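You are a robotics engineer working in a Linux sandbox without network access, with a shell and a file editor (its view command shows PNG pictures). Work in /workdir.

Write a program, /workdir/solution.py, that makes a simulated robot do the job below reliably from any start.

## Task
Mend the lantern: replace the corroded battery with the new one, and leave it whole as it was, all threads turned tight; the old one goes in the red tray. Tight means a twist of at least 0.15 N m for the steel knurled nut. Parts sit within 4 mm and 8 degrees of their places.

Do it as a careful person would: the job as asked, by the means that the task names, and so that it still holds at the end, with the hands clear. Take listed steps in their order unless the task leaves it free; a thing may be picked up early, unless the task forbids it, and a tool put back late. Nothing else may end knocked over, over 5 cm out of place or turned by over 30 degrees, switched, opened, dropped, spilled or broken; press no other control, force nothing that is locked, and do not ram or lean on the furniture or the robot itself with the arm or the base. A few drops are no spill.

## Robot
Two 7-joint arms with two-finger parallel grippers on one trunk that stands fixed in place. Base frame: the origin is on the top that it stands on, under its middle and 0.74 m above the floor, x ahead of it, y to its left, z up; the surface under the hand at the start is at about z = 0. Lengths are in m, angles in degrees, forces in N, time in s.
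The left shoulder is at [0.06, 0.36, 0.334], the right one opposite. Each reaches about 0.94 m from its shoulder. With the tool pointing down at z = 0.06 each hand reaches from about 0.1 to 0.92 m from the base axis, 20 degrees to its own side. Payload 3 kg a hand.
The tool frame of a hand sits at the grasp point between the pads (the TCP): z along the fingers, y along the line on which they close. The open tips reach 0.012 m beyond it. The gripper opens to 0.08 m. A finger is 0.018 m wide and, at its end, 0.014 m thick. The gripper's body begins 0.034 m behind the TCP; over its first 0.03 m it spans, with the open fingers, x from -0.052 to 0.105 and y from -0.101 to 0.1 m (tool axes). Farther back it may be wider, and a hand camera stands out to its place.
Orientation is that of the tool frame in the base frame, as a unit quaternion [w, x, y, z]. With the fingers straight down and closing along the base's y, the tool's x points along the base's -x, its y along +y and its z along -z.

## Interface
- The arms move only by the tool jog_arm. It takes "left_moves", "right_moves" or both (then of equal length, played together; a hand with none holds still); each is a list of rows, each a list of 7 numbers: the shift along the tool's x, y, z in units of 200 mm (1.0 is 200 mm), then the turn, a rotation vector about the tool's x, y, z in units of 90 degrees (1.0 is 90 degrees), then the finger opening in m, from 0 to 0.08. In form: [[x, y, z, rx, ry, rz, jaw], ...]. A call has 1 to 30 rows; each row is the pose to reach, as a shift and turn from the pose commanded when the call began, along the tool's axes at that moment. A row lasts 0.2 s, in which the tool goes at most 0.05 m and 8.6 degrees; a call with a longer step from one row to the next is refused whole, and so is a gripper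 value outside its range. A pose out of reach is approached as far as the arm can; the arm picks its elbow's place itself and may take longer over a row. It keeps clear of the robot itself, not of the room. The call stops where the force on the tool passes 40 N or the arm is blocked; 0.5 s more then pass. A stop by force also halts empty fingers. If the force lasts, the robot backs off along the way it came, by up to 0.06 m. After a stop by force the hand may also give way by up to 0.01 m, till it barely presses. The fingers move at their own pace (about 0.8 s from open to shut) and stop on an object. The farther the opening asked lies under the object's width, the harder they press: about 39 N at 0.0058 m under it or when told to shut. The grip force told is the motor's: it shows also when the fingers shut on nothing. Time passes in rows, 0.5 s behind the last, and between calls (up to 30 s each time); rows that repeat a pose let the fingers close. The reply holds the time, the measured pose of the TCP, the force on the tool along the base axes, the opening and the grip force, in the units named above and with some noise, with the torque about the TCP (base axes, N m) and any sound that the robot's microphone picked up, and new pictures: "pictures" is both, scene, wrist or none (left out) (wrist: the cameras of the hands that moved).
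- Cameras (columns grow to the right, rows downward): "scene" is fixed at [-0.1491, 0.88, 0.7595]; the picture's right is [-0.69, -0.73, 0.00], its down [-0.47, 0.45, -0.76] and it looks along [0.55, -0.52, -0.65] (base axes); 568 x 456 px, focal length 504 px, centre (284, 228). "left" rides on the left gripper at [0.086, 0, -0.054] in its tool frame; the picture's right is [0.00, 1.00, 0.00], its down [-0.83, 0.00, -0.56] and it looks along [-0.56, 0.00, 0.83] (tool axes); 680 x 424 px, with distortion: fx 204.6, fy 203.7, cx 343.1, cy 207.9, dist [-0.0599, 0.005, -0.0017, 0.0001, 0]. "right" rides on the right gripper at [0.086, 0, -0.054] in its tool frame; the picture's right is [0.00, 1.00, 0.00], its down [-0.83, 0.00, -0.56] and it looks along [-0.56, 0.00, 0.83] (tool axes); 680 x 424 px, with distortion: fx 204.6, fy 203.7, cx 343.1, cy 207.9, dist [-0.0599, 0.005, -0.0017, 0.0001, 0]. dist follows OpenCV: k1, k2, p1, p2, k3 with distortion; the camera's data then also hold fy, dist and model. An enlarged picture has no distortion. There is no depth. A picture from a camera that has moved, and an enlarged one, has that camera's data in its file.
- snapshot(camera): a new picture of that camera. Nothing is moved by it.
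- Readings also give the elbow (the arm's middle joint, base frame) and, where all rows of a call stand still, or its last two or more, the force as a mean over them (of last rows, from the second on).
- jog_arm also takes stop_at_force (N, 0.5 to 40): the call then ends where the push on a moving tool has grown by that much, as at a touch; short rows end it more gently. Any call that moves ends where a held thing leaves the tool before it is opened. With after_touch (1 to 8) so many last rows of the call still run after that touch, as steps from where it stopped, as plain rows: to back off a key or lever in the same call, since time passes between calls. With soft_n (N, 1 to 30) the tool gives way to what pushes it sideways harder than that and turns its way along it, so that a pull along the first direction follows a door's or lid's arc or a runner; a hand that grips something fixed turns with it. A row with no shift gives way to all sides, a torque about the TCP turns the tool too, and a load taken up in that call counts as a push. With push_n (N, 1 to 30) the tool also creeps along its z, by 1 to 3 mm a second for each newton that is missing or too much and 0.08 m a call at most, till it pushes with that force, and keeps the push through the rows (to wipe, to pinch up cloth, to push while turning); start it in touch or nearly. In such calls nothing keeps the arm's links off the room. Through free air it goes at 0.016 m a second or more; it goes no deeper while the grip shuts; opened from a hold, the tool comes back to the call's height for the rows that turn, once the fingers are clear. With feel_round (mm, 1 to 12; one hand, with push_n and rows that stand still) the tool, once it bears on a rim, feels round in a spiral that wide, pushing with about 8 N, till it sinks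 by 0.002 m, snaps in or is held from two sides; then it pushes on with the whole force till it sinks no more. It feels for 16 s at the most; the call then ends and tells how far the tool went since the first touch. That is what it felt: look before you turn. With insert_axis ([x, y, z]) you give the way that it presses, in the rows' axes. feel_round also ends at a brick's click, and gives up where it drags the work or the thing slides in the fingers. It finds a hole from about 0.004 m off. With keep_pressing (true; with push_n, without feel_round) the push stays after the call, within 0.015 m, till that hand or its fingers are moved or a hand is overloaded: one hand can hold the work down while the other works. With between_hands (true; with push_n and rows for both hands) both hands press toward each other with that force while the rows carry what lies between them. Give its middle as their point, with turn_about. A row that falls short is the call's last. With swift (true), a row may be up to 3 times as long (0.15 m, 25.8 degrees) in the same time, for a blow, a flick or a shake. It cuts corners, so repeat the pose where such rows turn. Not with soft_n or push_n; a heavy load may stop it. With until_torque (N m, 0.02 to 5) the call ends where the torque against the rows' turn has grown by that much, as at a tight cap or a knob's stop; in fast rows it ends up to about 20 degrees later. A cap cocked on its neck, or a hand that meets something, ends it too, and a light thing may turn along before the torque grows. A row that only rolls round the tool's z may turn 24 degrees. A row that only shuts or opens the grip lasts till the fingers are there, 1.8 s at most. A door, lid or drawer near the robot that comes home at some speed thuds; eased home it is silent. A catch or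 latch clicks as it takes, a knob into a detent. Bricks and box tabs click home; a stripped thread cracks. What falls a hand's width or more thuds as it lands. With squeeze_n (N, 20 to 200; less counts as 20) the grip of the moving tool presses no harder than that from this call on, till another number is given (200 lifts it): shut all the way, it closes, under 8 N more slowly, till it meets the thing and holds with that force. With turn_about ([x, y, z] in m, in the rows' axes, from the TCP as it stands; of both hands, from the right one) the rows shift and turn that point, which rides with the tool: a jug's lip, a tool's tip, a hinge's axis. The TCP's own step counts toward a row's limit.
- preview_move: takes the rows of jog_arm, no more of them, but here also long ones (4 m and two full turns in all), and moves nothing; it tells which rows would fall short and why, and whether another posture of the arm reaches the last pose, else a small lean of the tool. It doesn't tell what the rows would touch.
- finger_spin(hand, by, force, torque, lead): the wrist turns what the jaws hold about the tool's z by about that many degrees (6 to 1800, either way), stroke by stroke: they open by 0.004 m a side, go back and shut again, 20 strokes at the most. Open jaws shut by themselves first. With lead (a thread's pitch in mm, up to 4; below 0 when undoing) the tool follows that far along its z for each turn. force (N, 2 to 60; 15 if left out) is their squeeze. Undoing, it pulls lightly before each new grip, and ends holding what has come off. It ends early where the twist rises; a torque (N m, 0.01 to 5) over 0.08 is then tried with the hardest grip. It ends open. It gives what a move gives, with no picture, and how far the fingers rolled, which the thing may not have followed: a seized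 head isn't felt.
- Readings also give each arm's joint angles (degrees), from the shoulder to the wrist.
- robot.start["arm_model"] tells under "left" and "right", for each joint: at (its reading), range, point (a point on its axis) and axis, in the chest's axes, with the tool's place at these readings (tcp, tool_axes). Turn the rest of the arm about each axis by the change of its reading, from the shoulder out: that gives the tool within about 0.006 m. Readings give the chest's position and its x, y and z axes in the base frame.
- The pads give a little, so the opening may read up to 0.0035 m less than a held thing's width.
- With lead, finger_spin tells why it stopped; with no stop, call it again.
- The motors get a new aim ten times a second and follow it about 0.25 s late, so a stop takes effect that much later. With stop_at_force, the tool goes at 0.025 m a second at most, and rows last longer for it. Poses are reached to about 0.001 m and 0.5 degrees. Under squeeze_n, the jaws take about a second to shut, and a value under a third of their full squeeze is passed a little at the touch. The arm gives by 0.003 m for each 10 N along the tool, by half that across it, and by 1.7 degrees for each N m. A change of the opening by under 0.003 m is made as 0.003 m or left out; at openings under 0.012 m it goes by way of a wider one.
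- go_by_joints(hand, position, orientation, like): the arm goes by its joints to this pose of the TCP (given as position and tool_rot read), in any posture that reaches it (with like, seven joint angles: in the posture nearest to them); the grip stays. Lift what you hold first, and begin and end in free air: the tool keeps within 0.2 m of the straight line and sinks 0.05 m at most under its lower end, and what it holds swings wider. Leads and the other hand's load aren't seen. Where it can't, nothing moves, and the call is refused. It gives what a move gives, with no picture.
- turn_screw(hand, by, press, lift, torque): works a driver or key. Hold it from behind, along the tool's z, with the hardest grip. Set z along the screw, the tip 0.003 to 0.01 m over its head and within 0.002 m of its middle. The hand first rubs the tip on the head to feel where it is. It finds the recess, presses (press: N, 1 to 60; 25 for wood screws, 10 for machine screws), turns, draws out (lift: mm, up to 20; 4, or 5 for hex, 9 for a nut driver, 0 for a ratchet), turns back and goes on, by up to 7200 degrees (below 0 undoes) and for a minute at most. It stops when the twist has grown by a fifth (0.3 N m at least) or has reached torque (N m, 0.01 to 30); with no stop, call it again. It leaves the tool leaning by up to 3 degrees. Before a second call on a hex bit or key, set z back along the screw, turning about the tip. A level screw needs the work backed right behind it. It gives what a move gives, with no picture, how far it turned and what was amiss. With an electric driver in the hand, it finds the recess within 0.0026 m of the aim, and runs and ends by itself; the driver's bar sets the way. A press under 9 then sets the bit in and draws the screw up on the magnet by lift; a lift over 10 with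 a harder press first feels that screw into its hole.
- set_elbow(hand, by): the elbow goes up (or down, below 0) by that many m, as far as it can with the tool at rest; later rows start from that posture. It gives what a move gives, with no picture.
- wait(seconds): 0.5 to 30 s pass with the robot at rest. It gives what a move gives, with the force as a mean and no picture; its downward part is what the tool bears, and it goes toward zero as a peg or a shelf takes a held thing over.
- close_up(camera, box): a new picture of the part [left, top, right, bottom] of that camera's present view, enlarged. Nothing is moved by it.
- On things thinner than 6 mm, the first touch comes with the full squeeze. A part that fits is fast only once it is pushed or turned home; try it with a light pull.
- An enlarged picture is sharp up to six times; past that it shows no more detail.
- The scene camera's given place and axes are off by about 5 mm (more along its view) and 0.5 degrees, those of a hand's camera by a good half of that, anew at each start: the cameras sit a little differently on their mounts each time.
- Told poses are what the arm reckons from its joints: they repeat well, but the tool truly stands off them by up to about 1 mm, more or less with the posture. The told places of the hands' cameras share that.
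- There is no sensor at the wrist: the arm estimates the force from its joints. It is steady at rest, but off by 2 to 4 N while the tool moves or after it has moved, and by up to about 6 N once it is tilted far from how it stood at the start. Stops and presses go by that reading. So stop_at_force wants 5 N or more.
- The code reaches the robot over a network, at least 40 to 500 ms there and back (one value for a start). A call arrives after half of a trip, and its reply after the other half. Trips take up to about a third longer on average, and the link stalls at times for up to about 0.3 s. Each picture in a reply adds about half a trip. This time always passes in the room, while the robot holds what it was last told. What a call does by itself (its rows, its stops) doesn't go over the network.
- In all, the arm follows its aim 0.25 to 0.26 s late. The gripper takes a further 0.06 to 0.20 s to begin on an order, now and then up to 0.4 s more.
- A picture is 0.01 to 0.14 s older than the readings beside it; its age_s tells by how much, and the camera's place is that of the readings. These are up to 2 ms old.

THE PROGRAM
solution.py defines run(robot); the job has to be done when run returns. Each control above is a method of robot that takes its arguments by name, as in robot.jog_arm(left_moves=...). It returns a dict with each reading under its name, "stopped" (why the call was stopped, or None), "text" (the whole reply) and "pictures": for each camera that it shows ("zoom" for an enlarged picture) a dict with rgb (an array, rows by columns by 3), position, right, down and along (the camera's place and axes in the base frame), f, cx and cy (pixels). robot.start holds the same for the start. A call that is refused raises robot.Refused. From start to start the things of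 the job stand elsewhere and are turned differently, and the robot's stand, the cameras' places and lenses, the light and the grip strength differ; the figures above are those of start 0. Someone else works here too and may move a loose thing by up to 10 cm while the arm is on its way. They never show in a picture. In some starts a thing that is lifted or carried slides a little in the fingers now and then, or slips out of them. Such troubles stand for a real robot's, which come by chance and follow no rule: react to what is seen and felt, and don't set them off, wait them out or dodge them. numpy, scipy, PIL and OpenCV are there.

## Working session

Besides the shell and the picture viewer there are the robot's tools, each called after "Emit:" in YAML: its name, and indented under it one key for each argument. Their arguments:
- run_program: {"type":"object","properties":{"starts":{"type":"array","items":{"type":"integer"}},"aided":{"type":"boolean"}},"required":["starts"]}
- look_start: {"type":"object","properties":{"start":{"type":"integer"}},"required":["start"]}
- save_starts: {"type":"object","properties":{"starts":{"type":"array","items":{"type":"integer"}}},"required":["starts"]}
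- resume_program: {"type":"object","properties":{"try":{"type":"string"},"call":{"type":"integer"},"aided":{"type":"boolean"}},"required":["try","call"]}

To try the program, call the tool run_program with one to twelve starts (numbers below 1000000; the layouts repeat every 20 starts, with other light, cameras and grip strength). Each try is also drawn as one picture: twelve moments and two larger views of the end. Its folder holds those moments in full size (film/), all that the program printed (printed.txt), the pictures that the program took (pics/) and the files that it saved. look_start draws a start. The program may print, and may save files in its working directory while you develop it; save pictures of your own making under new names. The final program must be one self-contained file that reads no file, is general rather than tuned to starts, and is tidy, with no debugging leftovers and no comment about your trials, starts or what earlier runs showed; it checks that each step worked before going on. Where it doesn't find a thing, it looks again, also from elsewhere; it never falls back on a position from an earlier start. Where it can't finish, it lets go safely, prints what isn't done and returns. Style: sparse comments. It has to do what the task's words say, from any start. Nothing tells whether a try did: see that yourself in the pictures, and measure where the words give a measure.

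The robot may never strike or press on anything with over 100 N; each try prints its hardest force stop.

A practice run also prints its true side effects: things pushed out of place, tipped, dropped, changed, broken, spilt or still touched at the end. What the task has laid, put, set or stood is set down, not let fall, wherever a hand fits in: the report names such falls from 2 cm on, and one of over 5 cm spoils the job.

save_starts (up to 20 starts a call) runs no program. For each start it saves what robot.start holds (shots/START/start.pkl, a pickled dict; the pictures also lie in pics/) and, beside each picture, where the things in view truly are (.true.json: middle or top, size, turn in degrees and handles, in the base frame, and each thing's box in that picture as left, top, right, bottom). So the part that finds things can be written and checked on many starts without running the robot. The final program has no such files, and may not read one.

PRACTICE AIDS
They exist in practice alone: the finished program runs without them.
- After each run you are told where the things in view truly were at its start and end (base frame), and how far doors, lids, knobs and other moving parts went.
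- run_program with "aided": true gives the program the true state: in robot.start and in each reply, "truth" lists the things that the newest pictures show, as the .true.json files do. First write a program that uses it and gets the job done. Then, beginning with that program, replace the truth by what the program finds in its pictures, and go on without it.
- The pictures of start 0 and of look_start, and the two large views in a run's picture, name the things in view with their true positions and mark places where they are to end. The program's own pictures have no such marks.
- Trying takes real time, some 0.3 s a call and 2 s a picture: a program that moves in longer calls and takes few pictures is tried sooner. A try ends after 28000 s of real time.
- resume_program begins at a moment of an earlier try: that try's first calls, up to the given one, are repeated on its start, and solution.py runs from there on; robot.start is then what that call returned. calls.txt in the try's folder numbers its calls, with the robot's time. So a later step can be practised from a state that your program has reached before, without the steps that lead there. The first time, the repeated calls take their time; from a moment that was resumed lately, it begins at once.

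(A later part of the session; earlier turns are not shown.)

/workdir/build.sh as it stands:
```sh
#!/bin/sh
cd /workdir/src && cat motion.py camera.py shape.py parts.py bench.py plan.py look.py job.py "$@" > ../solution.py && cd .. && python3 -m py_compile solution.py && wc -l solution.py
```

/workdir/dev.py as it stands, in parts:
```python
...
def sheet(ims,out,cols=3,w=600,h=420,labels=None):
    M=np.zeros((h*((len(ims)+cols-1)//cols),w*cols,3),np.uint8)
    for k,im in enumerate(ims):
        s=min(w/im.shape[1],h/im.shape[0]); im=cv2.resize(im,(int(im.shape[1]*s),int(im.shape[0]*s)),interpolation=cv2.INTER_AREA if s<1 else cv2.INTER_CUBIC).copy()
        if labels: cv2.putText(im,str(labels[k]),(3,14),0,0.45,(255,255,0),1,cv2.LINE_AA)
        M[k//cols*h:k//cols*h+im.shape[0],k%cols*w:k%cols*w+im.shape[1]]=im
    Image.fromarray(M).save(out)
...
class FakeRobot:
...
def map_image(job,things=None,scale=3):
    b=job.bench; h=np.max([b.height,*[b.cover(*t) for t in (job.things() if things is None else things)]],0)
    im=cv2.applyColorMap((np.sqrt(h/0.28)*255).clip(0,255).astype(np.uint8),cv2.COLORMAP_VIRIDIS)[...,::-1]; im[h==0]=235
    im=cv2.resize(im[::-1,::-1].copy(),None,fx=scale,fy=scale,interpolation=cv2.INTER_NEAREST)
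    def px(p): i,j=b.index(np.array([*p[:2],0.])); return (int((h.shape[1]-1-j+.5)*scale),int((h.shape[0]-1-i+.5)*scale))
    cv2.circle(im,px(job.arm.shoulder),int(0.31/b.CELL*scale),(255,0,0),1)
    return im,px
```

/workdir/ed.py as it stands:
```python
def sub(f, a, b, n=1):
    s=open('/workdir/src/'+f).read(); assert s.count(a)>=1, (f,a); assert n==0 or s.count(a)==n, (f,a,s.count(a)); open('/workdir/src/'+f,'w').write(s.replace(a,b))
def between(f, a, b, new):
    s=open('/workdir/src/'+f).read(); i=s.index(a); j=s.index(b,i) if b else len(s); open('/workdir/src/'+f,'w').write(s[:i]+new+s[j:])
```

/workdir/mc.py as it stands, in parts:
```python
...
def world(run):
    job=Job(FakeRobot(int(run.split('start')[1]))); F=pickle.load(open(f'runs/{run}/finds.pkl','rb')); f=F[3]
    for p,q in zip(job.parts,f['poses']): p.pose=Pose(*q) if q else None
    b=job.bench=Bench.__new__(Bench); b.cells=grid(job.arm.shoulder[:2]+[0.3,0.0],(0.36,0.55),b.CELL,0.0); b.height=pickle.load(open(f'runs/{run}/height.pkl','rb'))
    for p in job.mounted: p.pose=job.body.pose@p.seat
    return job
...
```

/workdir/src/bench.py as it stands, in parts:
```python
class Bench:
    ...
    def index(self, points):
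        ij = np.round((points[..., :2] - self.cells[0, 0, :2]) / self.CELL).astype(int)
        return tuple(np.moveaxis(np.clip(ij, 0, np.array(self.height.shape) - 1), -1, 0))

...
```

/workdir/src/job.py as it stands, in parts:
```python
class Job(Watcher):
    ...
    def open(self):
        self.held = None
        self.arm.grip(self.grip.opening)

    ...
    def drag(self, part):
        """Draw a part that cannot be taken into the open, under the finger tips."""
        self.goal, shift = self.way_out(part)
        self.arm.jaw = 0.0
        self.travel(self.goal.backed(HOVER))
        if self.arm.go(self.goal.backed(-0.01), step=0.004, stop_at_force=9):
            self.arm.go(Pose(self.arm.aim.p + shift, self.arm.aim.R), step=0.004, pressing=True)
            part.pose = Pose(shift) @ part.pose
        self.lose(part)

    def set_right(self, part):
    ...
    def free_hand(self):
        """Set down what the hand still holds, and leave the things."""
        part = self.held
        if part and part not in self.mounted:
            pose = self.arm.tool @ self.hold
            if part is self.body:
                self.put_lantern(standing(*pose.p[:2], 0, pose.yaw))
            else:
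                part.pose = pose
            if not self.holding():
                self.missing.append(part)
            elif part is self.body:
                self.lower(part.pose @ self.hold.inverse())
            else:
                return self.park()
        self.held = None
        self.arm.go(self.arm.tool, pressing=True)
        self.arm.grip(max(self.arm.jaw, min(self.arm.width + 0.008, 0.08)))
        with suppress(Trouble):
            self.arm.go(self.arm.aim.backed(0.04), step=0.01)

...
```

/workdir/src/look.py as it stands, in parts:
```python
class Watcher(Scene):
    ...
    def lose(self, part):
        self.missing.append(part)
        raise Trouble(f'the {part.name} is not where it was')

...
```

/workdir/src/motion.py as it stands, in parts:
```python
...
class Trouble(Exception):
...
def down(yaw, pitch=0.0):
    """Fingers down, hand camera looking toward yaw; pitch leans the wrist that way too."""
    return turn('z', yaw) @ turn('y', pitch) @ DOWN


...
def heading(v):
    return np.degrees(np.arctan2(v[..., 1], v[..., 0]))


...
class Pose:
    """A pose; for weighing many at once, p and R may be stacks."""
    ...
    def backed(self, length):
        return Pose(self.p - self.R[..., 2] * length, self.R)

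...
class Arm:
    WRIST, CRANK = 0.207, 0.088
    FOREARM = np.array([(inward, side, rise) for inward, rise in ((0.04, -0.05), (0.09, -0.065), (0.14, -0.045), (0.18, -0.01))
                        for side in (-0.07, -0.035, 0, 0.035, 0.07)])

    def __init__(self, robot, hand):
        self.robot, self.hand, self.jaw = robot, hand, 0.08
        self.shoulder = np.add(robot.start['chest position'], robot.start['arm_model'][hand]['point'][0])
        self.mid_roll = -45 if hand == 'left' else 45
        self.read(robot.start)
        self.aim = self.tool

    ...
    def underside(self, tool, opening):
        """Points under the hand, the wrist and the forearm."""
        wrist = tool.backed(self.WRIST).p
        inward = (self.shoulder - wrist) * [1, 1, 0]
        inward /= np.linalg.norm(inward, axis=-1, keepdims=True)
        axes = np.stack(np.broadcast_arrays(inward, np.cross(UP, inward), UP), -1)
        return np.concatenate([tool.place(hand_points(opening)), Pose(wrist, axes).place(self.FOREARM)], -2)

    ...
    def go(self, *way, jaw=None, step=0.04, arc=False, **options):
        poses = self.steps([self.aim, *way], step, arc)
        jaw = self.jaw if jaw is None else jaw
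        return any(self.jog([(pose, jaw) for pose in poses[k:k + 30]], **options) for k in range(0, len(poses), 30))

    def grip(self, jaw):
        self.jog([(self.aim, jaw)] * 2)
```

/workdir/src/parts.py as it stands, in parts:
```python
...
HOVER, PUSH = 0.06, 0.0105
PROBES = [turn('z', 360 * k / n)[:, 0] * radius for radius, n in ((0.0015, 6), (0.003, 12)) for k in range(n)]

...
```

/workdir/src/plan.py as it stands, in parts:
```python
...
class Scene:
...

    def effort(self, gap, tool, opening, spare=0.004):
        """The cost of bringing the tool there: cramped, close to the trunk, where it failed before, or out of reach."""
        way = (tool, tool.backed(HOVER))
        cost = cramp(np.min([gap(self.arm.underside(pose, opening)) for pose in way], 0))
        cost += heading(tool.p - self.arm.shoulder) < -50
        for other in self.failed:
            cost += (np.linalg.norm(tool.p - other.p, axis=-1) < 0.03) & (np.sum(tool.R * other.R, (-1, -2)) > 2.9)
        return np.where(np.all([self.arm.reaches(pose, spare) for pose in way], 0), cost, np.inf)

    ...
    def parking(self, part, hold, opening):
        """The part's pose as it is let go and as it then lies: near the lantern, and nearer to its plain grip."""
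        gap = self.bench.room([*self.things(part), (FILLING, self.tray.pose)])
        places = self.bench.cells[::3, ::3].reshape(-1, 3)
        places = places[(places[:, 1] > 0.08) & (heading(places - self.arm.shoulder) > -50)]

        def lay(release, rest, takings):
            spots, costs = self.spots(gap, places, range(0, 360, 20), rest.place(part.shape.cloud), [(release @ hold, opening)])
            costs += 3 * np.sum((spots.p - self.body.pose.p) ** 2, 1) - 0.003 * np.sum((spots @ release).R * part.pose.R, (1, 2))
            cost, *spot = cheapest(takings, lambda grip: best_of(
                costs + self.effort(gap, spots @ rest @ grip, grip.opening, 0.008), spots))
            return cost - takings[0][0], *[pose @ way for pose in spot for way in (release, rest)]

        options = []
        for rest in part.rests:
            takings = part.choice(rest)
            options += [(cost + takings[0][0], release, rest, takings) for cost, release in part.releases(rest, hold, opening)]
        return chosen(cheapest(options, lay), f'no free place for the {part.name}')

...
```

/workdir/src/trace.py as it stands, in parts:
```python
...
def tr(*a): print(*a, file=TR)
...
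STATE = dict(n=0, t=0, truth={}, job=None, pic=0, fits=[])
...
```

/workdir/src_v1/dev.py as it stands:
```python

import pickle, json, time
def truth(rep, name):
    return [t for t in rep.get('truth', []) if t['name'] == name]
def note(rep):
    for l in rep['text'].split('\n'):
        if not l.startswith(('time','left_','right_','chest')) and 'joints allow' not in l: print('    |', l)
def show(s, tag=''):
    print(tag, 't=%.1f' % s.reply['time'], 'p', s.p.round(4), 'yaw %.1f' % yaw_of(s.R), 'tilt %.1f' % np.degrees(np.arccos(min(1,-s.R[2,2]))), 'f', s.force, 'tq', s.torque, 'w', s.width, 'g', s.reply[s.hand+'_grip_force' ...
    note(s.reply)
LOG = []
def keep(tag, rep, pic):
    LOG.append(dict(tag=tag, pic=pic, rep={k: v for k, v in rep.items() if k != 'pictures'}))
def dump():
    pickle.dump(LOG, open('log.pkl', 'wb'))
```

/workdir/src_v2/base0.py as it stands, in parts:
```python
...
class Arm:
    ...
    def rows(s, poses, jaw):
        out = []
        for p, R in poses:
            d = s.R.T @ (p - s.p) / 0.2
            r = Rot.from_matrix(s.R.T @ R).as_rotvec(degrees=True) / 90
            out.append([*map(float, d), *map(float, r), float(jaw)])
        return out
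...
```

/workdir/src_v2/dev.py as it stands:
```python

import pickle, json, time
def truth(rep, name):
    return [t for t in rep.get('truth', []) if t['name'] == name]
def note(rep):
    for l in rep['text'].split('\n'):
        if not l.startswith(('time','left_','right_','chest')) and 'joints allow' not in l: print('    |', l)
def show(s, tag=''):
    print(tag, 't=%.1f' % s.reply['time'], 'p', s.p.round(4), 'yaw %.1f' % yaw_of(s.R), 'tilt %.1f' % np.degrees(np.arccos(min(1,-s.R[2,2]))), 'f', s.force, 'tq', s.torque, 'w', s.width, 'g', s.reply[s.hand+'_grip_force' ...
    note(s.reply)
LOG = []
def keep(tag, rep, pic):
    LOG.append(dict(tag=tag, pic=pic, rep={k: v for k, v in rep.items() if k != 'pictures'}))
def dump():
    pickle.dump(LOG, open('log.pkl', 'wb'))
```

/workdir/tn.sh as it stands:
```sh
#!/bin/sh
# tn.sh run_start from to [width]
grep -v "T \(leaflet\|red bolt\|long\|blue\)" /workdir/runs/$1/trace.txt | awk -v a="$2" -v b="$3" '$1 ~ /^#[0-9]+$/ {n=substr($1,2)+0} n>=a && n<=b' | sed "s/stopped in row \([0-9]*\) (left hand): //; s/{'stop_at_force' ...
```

```bash
cd /workdir && ./tn.sh 024_start128 375 375 330 | head -1 | cut -c90-; ./tn.sh 024_start120 346 349 330 | grep -o "the left.*"; cat > t14.py <<'EOF'
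from mc import *
job=world('024_start128'); im,px=map_image(job,[])
tool=Pose([0.5246,0.6357,0.015],down(-59.7)); U=job.arm.underside(tool,0.03)
for p in U: cv2.circle(im,px(p),1,(255,0,0) if p[2]>0.15 else (0,0,0),-1)
F=sorted(glob.glob('runs/024_start128/film/*')); print(F[6:8])
sheet([im]+[np.array(Image.open(f).convert('RGB')) for f in F[6:8]],'v/m.png',3,620,456)
EOF
python3 t14.py; cat kin.py | head -30
```

```text
94 STOP touch the left forearm leant on something, up to 10 N | stops so far: 1, the hardest at 40 N
['runs/024_start128/film/06_598s.png', 'runs/024_start128/film/07_825s.png']
import numpy as np, pickle
from scipy.spatial.transform import Rotation as Rot
d=pickle.load(open('/workdir/shots/0/start.pkl','rb'))
M=d['arm_model']['left']; chest=np.array(d['chest position'])
at=np.array(M['at']); P=np.array(M['point'])+chest; A=np.array(M['axis']); A/=np.linalg.norm(A,axis=1)[:,None]
lim=np.array(M['range'])
def fk(q):
    R=np.eye(3); t=np.zeros(3); pts=[]; ax=[]
    for i in range(7):
        pts.append(R@P[i]+t); ax.append(R@A[i])
        Ri=Rot.from_rotvec(A[i]*np.radians(q[i]-at[i])).as_matrix()
        t=R@(P[i]-Ri@P[i])+t; R=R@Ri
    return R@(np.array(M['tcp'])+chest)+t, R@np.array(M['tool_axes']).T, np.array(pts), np.array(ax)
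if __name__=='__main__':
    np.set_printoptions(precision=4,suppress=True)
    for q in ([0,0,0,0,0,0,0],[0,0,0,90,0,90,0],[-69.4, -86.2, 66.3, 168.5, 66.1, 90.9, -64.7],[39.2, -78.1, -62.2, 173.8, -61.1, 80.9, -56.6]):
        p,R,pts,ax=fk(q); print(q,p); print(R); print(pts); print(ax)
```

View /workdir/v/m.png

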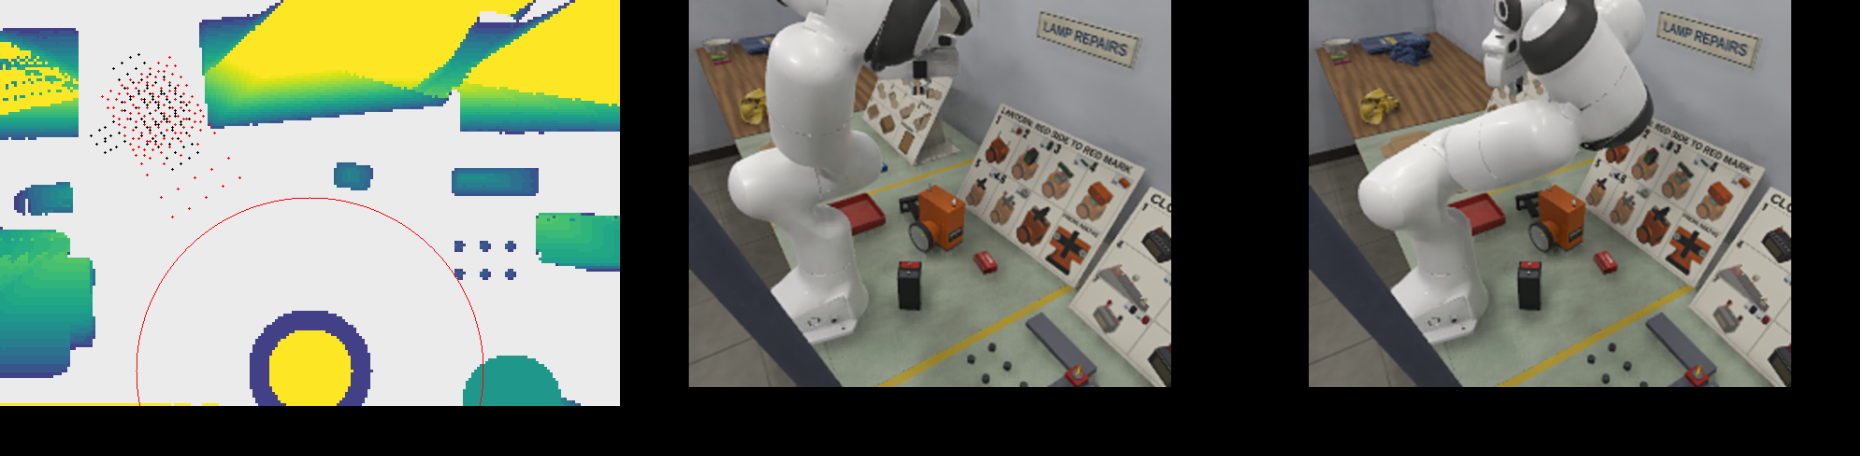

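```bash
cd /workdir && ./tn.sh 024_start128 182 185 170 | grep "#"; ./tn.sh 024_start128 202 205 170 | grep "#"; ./tn.sh 024_start128 310 345 170 | grep -E "^(!!|LIFT|DRAG|PARK|    grip|    parking|      T lantern han)"; ./tn.sh 024_start128 468 480 150 | grep -v "T [^l]"
```

```text
  #182 t435 jog26  [0.3696, 0.571, 0.1282] yaw -90.1 tilt 10.1 f [-0.7, -0.2, -1.3] w 0.0  
  #183 t436 jog1 sf15 [0.3687, 0.5718, 0.1145] yaw -90.0 tilt 10.1 f [-1.0, -0.5, -0.4] w 0.0  
  #184 t440 jog18 sf9 [0.3689, 0.5612, 0.0578] yaw -90.0 tilt 10.1 f [-0.3, -0.4, -0.2] w 0.0 STOP touch 
  #185 t446 jog23  [0.3686, 0.6516, 0.0578] yaw -90.0 tilt 10.1 f [0.4, -1.9, -2.3] w 0.0  
  #202 t493 jog29  [0.3758, 0.5704, 0.1283] yaw -120.2 tilt 10.0 f [-1.7, -1.6, -1.0] w 0.0  
  #203 t494 jog1 sf15 [0.3753, 0.5698, 0.1147] yaw -120.1 tilt 10.0 f [-0.6, 0.0, 0.0] w 0.0  
  #204 t498 jog18 sf9 [0.3704, 0.5618, 0.0577] yaw -120.0 tilt 9.9 f [0.0, 0.2, -0.7] w 0.0032 STOP the force on the tool passed  stops so far: 1, the hardest at 40 N
  #205 t499 jog1  [0.3704, 0.5617, 0.0577] yaw -120.1 tilt 9.9 f [-0.1, 0.1, -0.8] w 0.0  stops so far: 1, the hardest at 40 N
!! Trouble the handle is not where it was
      T lantern handle (0.364, 0.581, 0.022, -101.0, 0)
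    grip 159 [  0. -29.  29.] w 0.016 lean 10 effort 0.65 togo 3.0 0.2s
LIFT handle t845
PARK t864
    parking [0.3899 0.6649 0.    ] rest 0 tip 0 lean 10 effort 0.00 0.7s
      T lantern handle (0.391, 0.664, 0.022, 20.0, 0)
  #468 t1169 jog2 sf15 [0.3905, 0.6643, 0.098] yaw 109.5 tilt 0.0 f [0.9, -0.3, -0.4] w 0.0281  stops so far: 1, the hardest at 40 N
  #469 close_up [217, 123, 467, 279]
      T lantern handle (0.421, 0.659, 0.022, 20.0, 0)
    fit HANDLE see [0.402  0.6592 0.    ] yaw 19.7 tilt 0.0 moved [11.6 -4.9  0. ] 0.2 share 0.48 
  #470 t1171 jog1  [0.4018, 0.659, 0.0832] yaw 109.5 tilt 0.1 f [-0.6, -0.5, -1.0] w 0.0281  stops so far: 1, the hardest at 40 N
  #471 t1174 jog12 sf7 [0.4023, 0.6595, 0.0378] yaw 109.4 tilt 0.1 f [1.2, -0.2, -0.5] w 0.0281  stops so far: 1, the hardest at 40 N
  #472 t1175 jog2  [0.4025, 0.6594, 0.0379] yaw 109.8 tilt 0.2 f [0.4, -0.2, -0.2] w 0.0  stops so far: 1, the hardest at 40 N
!! Trouble no grip on the handle
RECOVER t1175
FREE_HAND t1175
  #473 t1176 jog1  [0.4025, 0.6594, 0.0379] yaw 109.8 tilt 0.2 f [0.3, -0.2, 0.0] w 0.0  stops so far: 1, the hardest at 40 N
  #474 t1177 jog2  [0.4025, 0.6594, 0.0379] yaw 109.8 tilt 0.2 f [0.3, -0.3, 0.0] w 0.0081  stops so far: 1, the hardest at 40 N
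  #475 t1179 jog5  [0.4023, 0.6591, 0.0781] yaw 109.7 tilt 0.3 f [0.2, -0.1, -2.7] w 0.0081  stops so far: 1, the hardest at 40 N
PICK_UP handle t1179
    grip 0 [ 0.  0. 38.] w 0.016 lean 0 effort 1.00 togo 0.0 0.1s
  #476 t1180 jog2  [0.4014, 0.6596, 0.0979] yaw 109.8 tilt 0.2 f [-0.4, -0.7, -2.2] w 0.0281  stops so far: 1, the hardest at 40 N
  #477 t1181 jog1 sf15 [0.4016, 0.6596, 0.0976] yaw 109.8 tilt 0.2 f [-0.2, -0.8, -2.1] w 0.0281  stops so far: 1, the hardest at 40 N
  #478 close_up [216, 123, 467, 279]
      T lantern handle (0.456, 0.654, 0.022, 21.0, 0)
    fit HANDLE see [0.4064 0.663  0.    ] yaw 17.5 tilt 0.0 moved [4.3 3.7 0. ] -2.2 share 0.18 
!! Trouble the handle is not where it was
RECOVER t1181
FREE_HAND t1181
  #479 t1182 jog1  [0.4016, 0.6596, 0.0976] yaw 109.8 tilt 0.2 f [-0.1, -0.8, -2.1] w 0.0281  stops so far: 1, the hardest at 40 N
  #480 t1183 jog2  [0.4016, 0.6596, 0.0976] yaw 109.8 tilt 0.2 f [-0.2, -0.6, -2.1] w 0.036  stops so far: 1, the hardest at 40 N
```

```bash
cd /workdir && ./tn.sh 024_start130 428 484 150 | grep -E "^(!!|[A-Z]|    slide|    fit|      T steel|      T orange)|STOP" | cut -c1-140 | awk 'NR<16 || NR>28'; ./tn.sh 024_start131 306 317 150 | grep -v "T [^s]"
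```

```text
  #428 t983 jog7 sf9 [0.4075, 0.4515, 0.1626] yaw -96.6 tilt 0.4 f [-1.8, -0.9, 2.1] w 0.021 STOP touch  
  #431 t986 jog7 sf9 [0.4095, 0.4504, 0.1634] yaw -96.2 tilt 0.2 f [0.3, 2.2, 2.1] w 0.021 STOP touch  
  #434 t990 jog7 sf9 [0.4089, 0.4535, 0.1631] yaw -96.2 tilt 0.2 f [-1.1, 0.4, 2.0] w 0.021 STOP touch  
  #437 t994 jog7 sf9 [0.4073, 0.4525, 0.1623] yaw -96.2 tilt 0.1 f [-0.9, 0.1, 1.0] w 0.021 STOP touch  
  #440 t997 jog7 sf9 [0.407, 0.4535, 0.1628] yaw -96.2 tilt 0.3 f [0.0, -0.8, -0.7] w 0.021 STOP touch  
  #443 t1000 jog7 sf9 [0.4059, 0.4519, 0.1633] yaw -96.6 tilt 0.1 f [0.6, 0.5, 1.5] w 0.021 STOP touch  
  #446 t1004 jog7 sf9 [0.4073, 0.4492, 0.1632] yaw -96.2 tilt 0.1 f [-0.3, -0.3, 0.8] w 0.021 STOP touch  
  #449 t1007 jog7 sf9 [0.4093, 0.4493, 0.1633] yaw -96.2 tilt 0.1 f [-0.5, 0.5, 4.4] w 0.021 STOP touch  
  #452 t1010 jog7 sf9 [0.4103, 0.4501, 0.163] yaw -96.1 tilt 0.4 f [0.6, -0.2, 2.2] w 0.021 STOP touch  
  #455 t1014 jog7 sf9 [0.4109, 0.4522, 0.1631] yaw -96.6 tilt 0.1 f [-1.1, -0.7, 1.7] w 0.021 STOP touch  
  #458 t1017 jog7 sf9 [0.4098, 0.4538, 0.163] yaw -96.2 tilt 0.1 f [-0.2, -0.3, 2.4] w 0.021 STOP touch  
  #461 t1020 jog7 sf9 [0.4096, 0.4541, 0.163] yaw -96.2 tilt 0.5 f [-0.4, 0.1, 2.6] w 0.021 STOP touch  
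  #464 t1023 jog7 sf9 [0.4085, 0.4551, 0.1629] yaw -96.2 tilt 0.4 f [-1.5, -0.6, 4.6] w 0.021 STOP touch  
  #467 t1027 jog7 sf9 [0.4064, 0.4551, 0.1629] yaw -96.2 tilt 0.1 f [0.9, 1.3, 0.4] w 0.021 STOP touch  
  #470 t1030 jog7 sf9 [0.4052, 0.4541, 0.1631] yaw -96.6 tilt 0.1 f [0.7, 0.6, 1.4] w 0.021 STOP touch  
  #306 t763 jog2 sf15 [0.3462, 0.1542, 0.076] yaw -16.0 tilt 0.3 f [1.5, -1.7, 0.5] w 0.0279  
  #307 close_up [275, 168, 411, 253]
    fit NUT see [0.3458 0.1552 0.    ] yaw -15.2 tilt 0.0 moved [-0.1  1.   0. ] 0.7 share 0.90 
  #308 t765 jog1  [0.3459, 0.1552, 0.0609] yaw -15.5 tilt 0.1 f [0.9, -1.8, 0.4] w 0.0279  
  #309 t768 jog12 sf7 [0.3458, 0.1554, 0.0164] yaw -15.1 tilt 0.2 f [0.0, -0.4, 1.7] w 0.0279  
  #310 t769 jog2  [0.3457, 0.1555, 0.0163] yaw -15.1 tilt 0.2 f [0.0, -0.3, 1.6] w 0.0  
!! Trouble no grip on the nut
RECOVER t769
FREE_HAND t769
  #311 t770 jog1  [0.3457, 0.1555, 0.0163] yaw -15.1 tilt 0.2 f [0.0, -0.4, 1.6] w 0.0  
  #312 t772 jog2  [0.3457, 0.1555, 0.0162] yaw -15.1 tilt 0.2 f [0.0, -0.3, 1.6] w 0.0081  
  #313 t774 jog5  [0.3457, 0.1553, 0.0559] yaw -15.1 tilt 0.2 f [-0.3, -0.6, 1.4] w 0.0081  
PICK_UP nut t774
    grip 0 [ 0.  0. 16.] w 0.0215 lean 0 effort 0.01 togo 0.0 0.4s
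  #314 t776 jog7  [0.3453, 0.155, 0.0764] yaw -55.5 tilt 0.3 f [0.8, -2.4, 0.4] w 0.029  
  #315 t777 jog1 sf15 [0.3456, 0.1551, 0.0761] yaw -55.4 tilt 0.2 f [0.3, -2.0, 0.2] w 0.029  
  #316 close_up [275, 168, 411, 253]
      T steel knurled nut (0.388, 0.188, 0.007, 126.0, 0)
    fit NUT see [0.3557 0.1587 0.    ] yaw -53.6 tilt 0.0 moved [9.9 3.6 0. ] 1.6 share 0.10 
!! Trouble the nut is not where it was
RECOVER t777
FREE_HAND t777
  #317 t779 jog1  [0.3456, 0.1551, 0.0761] yaw -55.4 tilt 0.2 f [0.2, -1.9, 0.2] w 0.029  
```

```bash
cd /workdir && ./tn.sh 024_start130 405 426 150 | grep -v "T \(lantern h\|red\|new\|corr\|cont\)" | cut -c1-125; ./tn.sh 024_start130 480 505 150 | grep -E "^(!!|[A-Z]|    slide|    fit|      T steel|      T orange)|STOP" | cut -c1-125
```

```text
  #405 t950 jog3  [0.4003, 0.3669, 0.1468] yaw -95.6 tilt 0.3 f [0.3, 0.3, 1.6] w 0.0288  
  #406 t951 jog2  [0.4001, 0.367, 0.1465] yaw -95.4 tilt 0.2 f [0.2, 0.2, 1.9] w 0.0288  
  #407 t952 jog4  [0.4, 0.367, 0.2073] yaw -95.5 tilt 0.2 f [-0.9, -0.7, -0.8] w 0.0288  
  #408 close_up [144, 36, 483, 247]
      T orange lantern (0.38, 0.411, 0.074, -96.0, 0)
      T steel knurled nut (0.389, 0.2, 0.007, 111.0, 0) (0.398, 0.366, 0.138, 62.0, 0)
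    fit LIDDED fit_lantern [ 0.4026  0.4087 -0.    ] yaw -96.4 tilt 0.0 moved [-2.  -1.5  0. ] -1.0 share 0.86 
    fit NUT see [0.3986 0.3663 0.131 ] yaw -101.7 tilt 0.0 moved [0.9 0.4 0. ] -5.3 share 0.94 
REFIT nut t952
PICK_UP nut t952
SET_RIGHT nut t952
    grip 0 [ 0.  0. 16.] w 0.0215 lean 0 effort 0.00 togo 0.0 0.4s
LIFT nut t952
  #409 t956 jog6  [0.39, 0.2007, 0.1268] yaw -103.1 tilt 0.4 f [-0.4, 1.9, 0.2] w 0.0288  
  #410 t958 jog2 sf15 [0.3912, 0.2005, 0.0761] yaw -103.1 tilt 0.4 f [-1.0, 2.2, 3.8] w 0.0288  
  #411 close_up [269, 168, 405, 253]
    fit NUT see [0.3903 0.2006 0.    ] yaw -98.6 tilt 0.0 moved [-0.2 -0.1  0. ] 4.5 share 0.80 
  #412 t960 jog1  [0.3901, 0.2007, 0.0614] yaw -98.8 tilt 0.2 f [0.4, 0.6, 2.4] w 0.0288  
  #413 t963 jog12 sf7 [0.3902, 0.2006, 0.0162] yaw -98.8 tilt 0.2 f [0.8, -0.9, 2.2] w 0.0288  
  #414 t965 jog2  [0.3901, 0.2006, 0.0163] yaw -98.8 tilt 0.1 f [0.8, -0.9, 2.2] w 0.021  
  #415 close_up [267, 239, 407, 326]
    fit NUT sight [ 0.39    0.1998 -0.0005] yaw -98.7 tilt 0.1 moved [ 0.2 -0.7 -0.2] -0.0 share 0.92 
  #416 t967 jog4  [0.39, 0.2007, 0.0355] yaw -98.8 tilt 0.2 f [-1.3, -0.6, 0.2] w 0.021  
PUT_ON nut t967
  #417 t970 jog12  [0.4071, 0.4521, 0.2107] yaw -96.6 tilt 0.1 f [-1.6, -1.3, 1.5] w 0.021  
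  #418 t971 jog1 sf15 [0.4071, 0.4515, 0.2005] yaw -96.6 tilt 0.2 f [-0.8, 0.0, 1.0] w 0.021  
  #419 close_up [157, 124, 481, 326]
      T steel knurled nut (0.407, 0.451, 0.191, 113.0, 0)
    fit NUT see_hold [0.4072 0.4509 0.1835] yaw -96.6 tilt 0.2 moved [ 0.   0.  -0.1] 0.0 share 0.96 
    fit LIDDED fit_lantern [ 0.4027  0.4091 -0.    ] yaw -96.4 tilt 0.0 moved [0.1 0.4 0. ] 0.0 share 0.79 
    slide [-0.  -0.   0.1]
  #420 t973 jog1  [0.4075, 0.4514, 0.1778] yaw -96.2 tilt 0.2 f [-0.6, 1.5, 0.8] w 0.021  
  #421 t976 jog12 sf6 [0.4075, 0.4516, 0.1623] yaw -96.2 tilt 0.2 f [-2.3, 1.8, 0.6] w 0.021 STOP touch  
  #422 t976 jog1  [0.4075, 0.4515, 0.1658] yaw -96.2 tilt 0.2 f [-0.8, 0.2, -0.2] w 0.021  
  #423 close_up [134, 133, 496, 359]
      T steel knurled nut (0.407, 0.451, 0.156, 114.0, 0)
    fit NUT see_hold [0.4077 0.451  0.1488] yaw -96.1 tilt 0.2 moved [ 0.  0. -0.] 0.0 share 0.93 
    fit LIDDED fit_lantern [ 0.4029  0.4094 -0.    ] yaw -96.3 tilt 0.0 moved [0.2 0.4 0. ] 0.1 share 0.86 
    slide [ 0. -0.  0.]
  #424 t978 jog1  [0.4077, 0.4526, 0.1656] yaw -96.2 tilt 0.2 f [-0.1, 1.1, 0.2] w 0.021  
  #425 t980 jog7 sf9 [0.4079, 0.4522, 0.163] yaw -96.2 tilt 0.2 f [-2.0, 0.2, 2.2] w 0.021 STOP touch  
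  #426 t980 jog1  [0.4077, 0.4523, 0.1655] yaw -96.2 tilt 0.2 f [-0.9, 0.8, 1.4] w 0.021  
  #482 t1055 jog18 sf6 [0.344, 0.2157, 0.0153] yaw -120.1 tilt 0.4 f [-2.0, 0.6, 1.3] w 0.021 STOP touch 
      T orange lantern (0.38, 0.412, 0.074, -96.0, 0)
      T steel knurled nut (0.344, 0.215, 0.007, 90.0, 0) (0.398, 0.367, 0.138, 61.0, 0)
    fit NUT see [0.3445 0.2156 0.    ] yaw -134.8 tilt 0.0 moved [-0.5  0.6  0. ] -14.8 share 0.93 
REFIT nut t1058
PICK_UP nut t1058
SET_RIGHT nut t1058
LIFT nut t1058
    fit NUT see [0.3446 0.2159 0.    ] yaw -134.6 tilt 0.0 moved [0.1 0.2 0. ] -19.8 share 0.88 
      T steel knurled nut (0.344, 0.215, 0.007, 90.0, 1)
    fit NUT sight [ 0.3447  0.2149 -0.0003] yaw -114.7 tilt 0.3 moved [ 0.  -0.8 -0.1] -0.1 share 0.79 
PUT_ON nut t1069
      T steel knurled nut (0.407, 0.451, 0.192, 108.0, 1)
    fit NUT see_hold [0.4069 0.4512 0.184 ] yaw -96.1 tilt 0.6 moved [ 0.   0.  -0.1] 0.0 share 0.97 
    fit LIDDED fit_lantern [ 0.4033  0.4095 -0.    ] yaw -96.7 tilt 0.0 moved [0.4 0.1 0. ] -0.4 share 0.80 
    slide [ 0.  -0.   0.1]
  #498 t1079 jog12 sf6 [0.4084, 0.4526, 0.1528] yaw -96.6 tilt 0.3 f [0.4, -0.4, 2.0] w 0.021 STOP touch 
SCREW_ON nut t1081
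      T orange lantern (0.38, 0.411, 0.074, -97.0, 0)
      T steel knurled nut (0.408, 0.451, 0.143, -121.0, 0) (0.398, 0.366, 0.138, 61.0, 0)
    fit LIDDED fit_lantern [ 0.4029  0.409  -0.    ] yaw -97.3 tilt 0.0 moved [-0.4 -0.6  0. ] -0.6 share 0.74 
      T steel knurled nut (0.408, 0.451, 0.143, 3.0, 0) (0.398, 0.365, 0.138, 61.0, 0)
    fit LIDDED fit_lantern [ 0.4023  0.4091 -0.    ] yaw -97.8 tilt 0.0 moved [-0.6  0.2  0. ] -0.5 share 0.59 
```

```bash
cd /workdir && for d in runs/024_* runs/020_*; do awk '/^PUT_ON/{if(p)printf "%s%d ",p,n; p=substr($2,1,3); n=0} /^(REFIT|SCREW|RECOVER|CARRY|PICK)/{if(p)printf "%s%d ",p,n; p=""} /stop_at_force.: 9/{n++} END{print ""}' $d/trace.txt; done; grep -ln feel_round src*/*.py t*.py runs/*/trace.txt runs/*/calls.txt 2>/dev/null | head
```

```text
new0 con0 hoo0 han0 nut0 nut0 
new1 con1 hoo0 han0 nut1 nut0 
new0 con2 hoo0 han0 nut7 nut0 
new0 con0 hoo0 han2 nut5 nut0 
new1 con0 hoo0 han0 nut0 nut1 
new0 con0 hoo0 han0 nut1 nut1 
new0 con0 hoo0 han0 nut1 nut0 
new0 con0 hoo0 han0 nut2 nut2 
new0 con0 hoo0 han0 nut2 nut1 
new0 con0 hoo0 han0 nut2 nut0 
new0 con1 hoo0 han0 nut7 nut19 nut0 
new0 con0 hoo0 han0 nut2 nut1 
new0 new0 new0 con0 hoo0 han0 han0 nut0 nut0 
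new0 
new0 con0 hoo0 han0 nut1 nut0 
new0 con0 hoo0 han0 nut0 nut0 
new0 con0 hoo0 han0 nut1 nut0 
new0 con0 hoo0 han0 nut2 nut1 

new0 
new0 con0 hoo0 han0 nut0 nut0 
new0 con0 hoo0 
new0 con0 hoo0 han0 nut0 nut0 
new0 con0 hoo0 han0 nut0 nut0 
```

```bash
cd /workdir && python3 - <<'EOF'
from ed import *
sub('motion.py','''    FOREARM = np.array([(inward, side, rise) for inward, rise in ((0.04, -0.05), (0.09, -0.065), (0.14, -0.045), (0.18, -0.01))
                        for side in (-0.07, -0.035, 0, 0.035, 0.07)])''','''    FOREARM = np.array([(inward, right, rise) for right in np.linspace(-0.07, 0.13, 7)
                        for inward, rise in ((0.03, -0.02), (0.05, -0.05), (0.09, -0.065), (0.14, -0.045), (0.18, -0.01))])''')
sub('parts.py',"((0.0015, 6), (0.003, 12))","((0.0009, 6), (0.0018, 12), (0.003, 12))")
sub('plan.py','''        cost += heading(tool.p - self.arm.shoulder) < -50
''','''        cost += ~self.handy(tool.p)
''')
sub('plan.py','''    def effort(self, gap, tool, opening, spare=0.004):
        """The cost of bringing the tool there: cramped, close to the trunk, where it failed before, or out of reach."""''','''    def handy(self, p):
        """Whether the arm works there without stretching low or coming close to the trunk."""
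        away = p - self.arm.shoulder
        return (p[..., 1] > 0.08) & (heading(away) > -50) & (np.linalg.norm(away[..., :2], axis=-1) < 0.5)

    def effort(self, gap, tool, opening, spare=0.004):
        """The cost of bringing the tool there: cramped, unhandy, where it failed before, or out of reach."""''')
sub('plan.py','''        places = self.bench.cells[::3, ::3].reshape(-1, 3)
        places = places[(places[:, 1] > 0.08) & (heading(places - self.arm.shoulder) > -50)]
''','''        places = self.bench.cells[::3, ::3]
        places = places[self.handy(places)]
''')
sub('job.py','''        if self.arm.go(self.goal.backed(-0.01), step=0.004, stop_at_force=9):
            self.arm.go(Pose(self.arm.aim.p + shift, self.arm.aim.R), step=0.004, pressing=True)
            part.pose = Pose(shift) @ part.pose
        self.lose(part)
''','''        self.missing.append(part)
        if self.arm.go(self.goal.backed(-0.01), step=0.0025, stop_at_force=6):
            part.pose = Pose(shift) @ part.pose
            self.arm.go(self.arm.aim, self.arm.aim, self.arm.aim, Pose(shift) @ self.arm.aim, step=0.005, push_n=10)
        raise Trouble(f'the {part.name} could not be taken as it lay')
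''')
EOF
cat > src/x6.py <<'EOF'


QUIET = True
RNG = np.random.default_rng()
_jog = Arm.jog
SLIPS = []
def _slipjog(self, rows, pressing=False, **options):
    job = STATE['job']; part = job.held
    callers = [sys._getframe(k).f_code.co_name for k in range(1, 5)]
    if part and part is not job.body and 'travel' in callers and not options and len(rows) > 2 and job.grip is part.grip and sum(p is part for p in SLIPS) < 2 and RNG.random() < 0.6:
        high = [k for k, (pose, _) in enumerate(rows) if (pose @ job.hold).p[2] > 0.06]
        if high:
            k = high[int(len(high) * RNG.random() ** 2)]; SLIPS.append(part)
            tr('DROP', part.name, 'row', k, 'of', len(rows), (rows[k][0] @ job.hold).p)
            _jog(self, rows[:k + 1] + [(pose, job.grip.width + 0.008) for pose, _ in (rows + rows[-1:])[k + 1:k + 2]])
            self.grip(0.0)
            raise Trouble('slip')
    return _jog(self, rows, pressing, **options)
Arm.jog = _slipjog
EOF
cat > story.sh <<'EOF'
#!/bin/sh
# story.sh run_start : one line per drop
awk '/^  #/{n=substr($1,2)} /^DROP/{printf "\n#%s %s %s", n, substr($2,1,6), substr($0,index($0,"["))} /^    cands/&&/half 0.025/{match($0,/\[[^[]*\[[^]]*\]/); x=substr($0,RSTART+1,RLENGTH-1); gsub(/ +/," ",x); printf " {%s}", x} /^DRAG/{printf " DRAG"} /^    grip [1-9]/{printf " G"} /fit .* see_on_studs/{printf " studs%s",$NF} /^!! Trouble/&&!/slip$/&&!/as it lay/{printf " !%s(%s)", n, substr($0,12,34)} /leant/{printf " LEANT"} END{print ""}' /workdir/runs/$1/trace.txt | cut -c1-${2:-330}
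EOF
chmod +x story.sh; ./build.sh trace.py x6.py; python3 mc.py 024_start128 024_start123
```

```text
1552 solution.py
024_start128 [ 0.3711  0.426  -0.    ]
   nut r1>r1>r0 r2>r1>r0 4s
   nut r1>r0 r2>r1>r0 3s
   handle r1>r0 r2>drag>r0 r3>drag>r0 r4>r1>r0 2s
   hood r1>r0 r2>r0 r3>r1>r0 1s
   contact bridge r1>r0 r2>r2>r1>r0 r3>drag>r3>r1>r0 6s
   new battery r1>r0 r2>r2>r0 r3>r1>r0 6s
024_start123 [0.3739 0.4284 0.    ]
   nut r1>r0 r2>r1>r0 3s
   nut r1>r1>r0 r2>r2>r1>r0 6s
   handle r1>r3>r0 r2>r0 r3>drag>r0 r4>r1>r0 4s
   hood r1>r0 r2>r0 r3>r1>r0 2s
   contact bridge r1>r1>r0 r2>drag>drag>drag>r2>r1>r0 r3>r3>r1>r0 8s
   new battery r1>r1>r0 r2>r0 r3>r2>r0 5s
```

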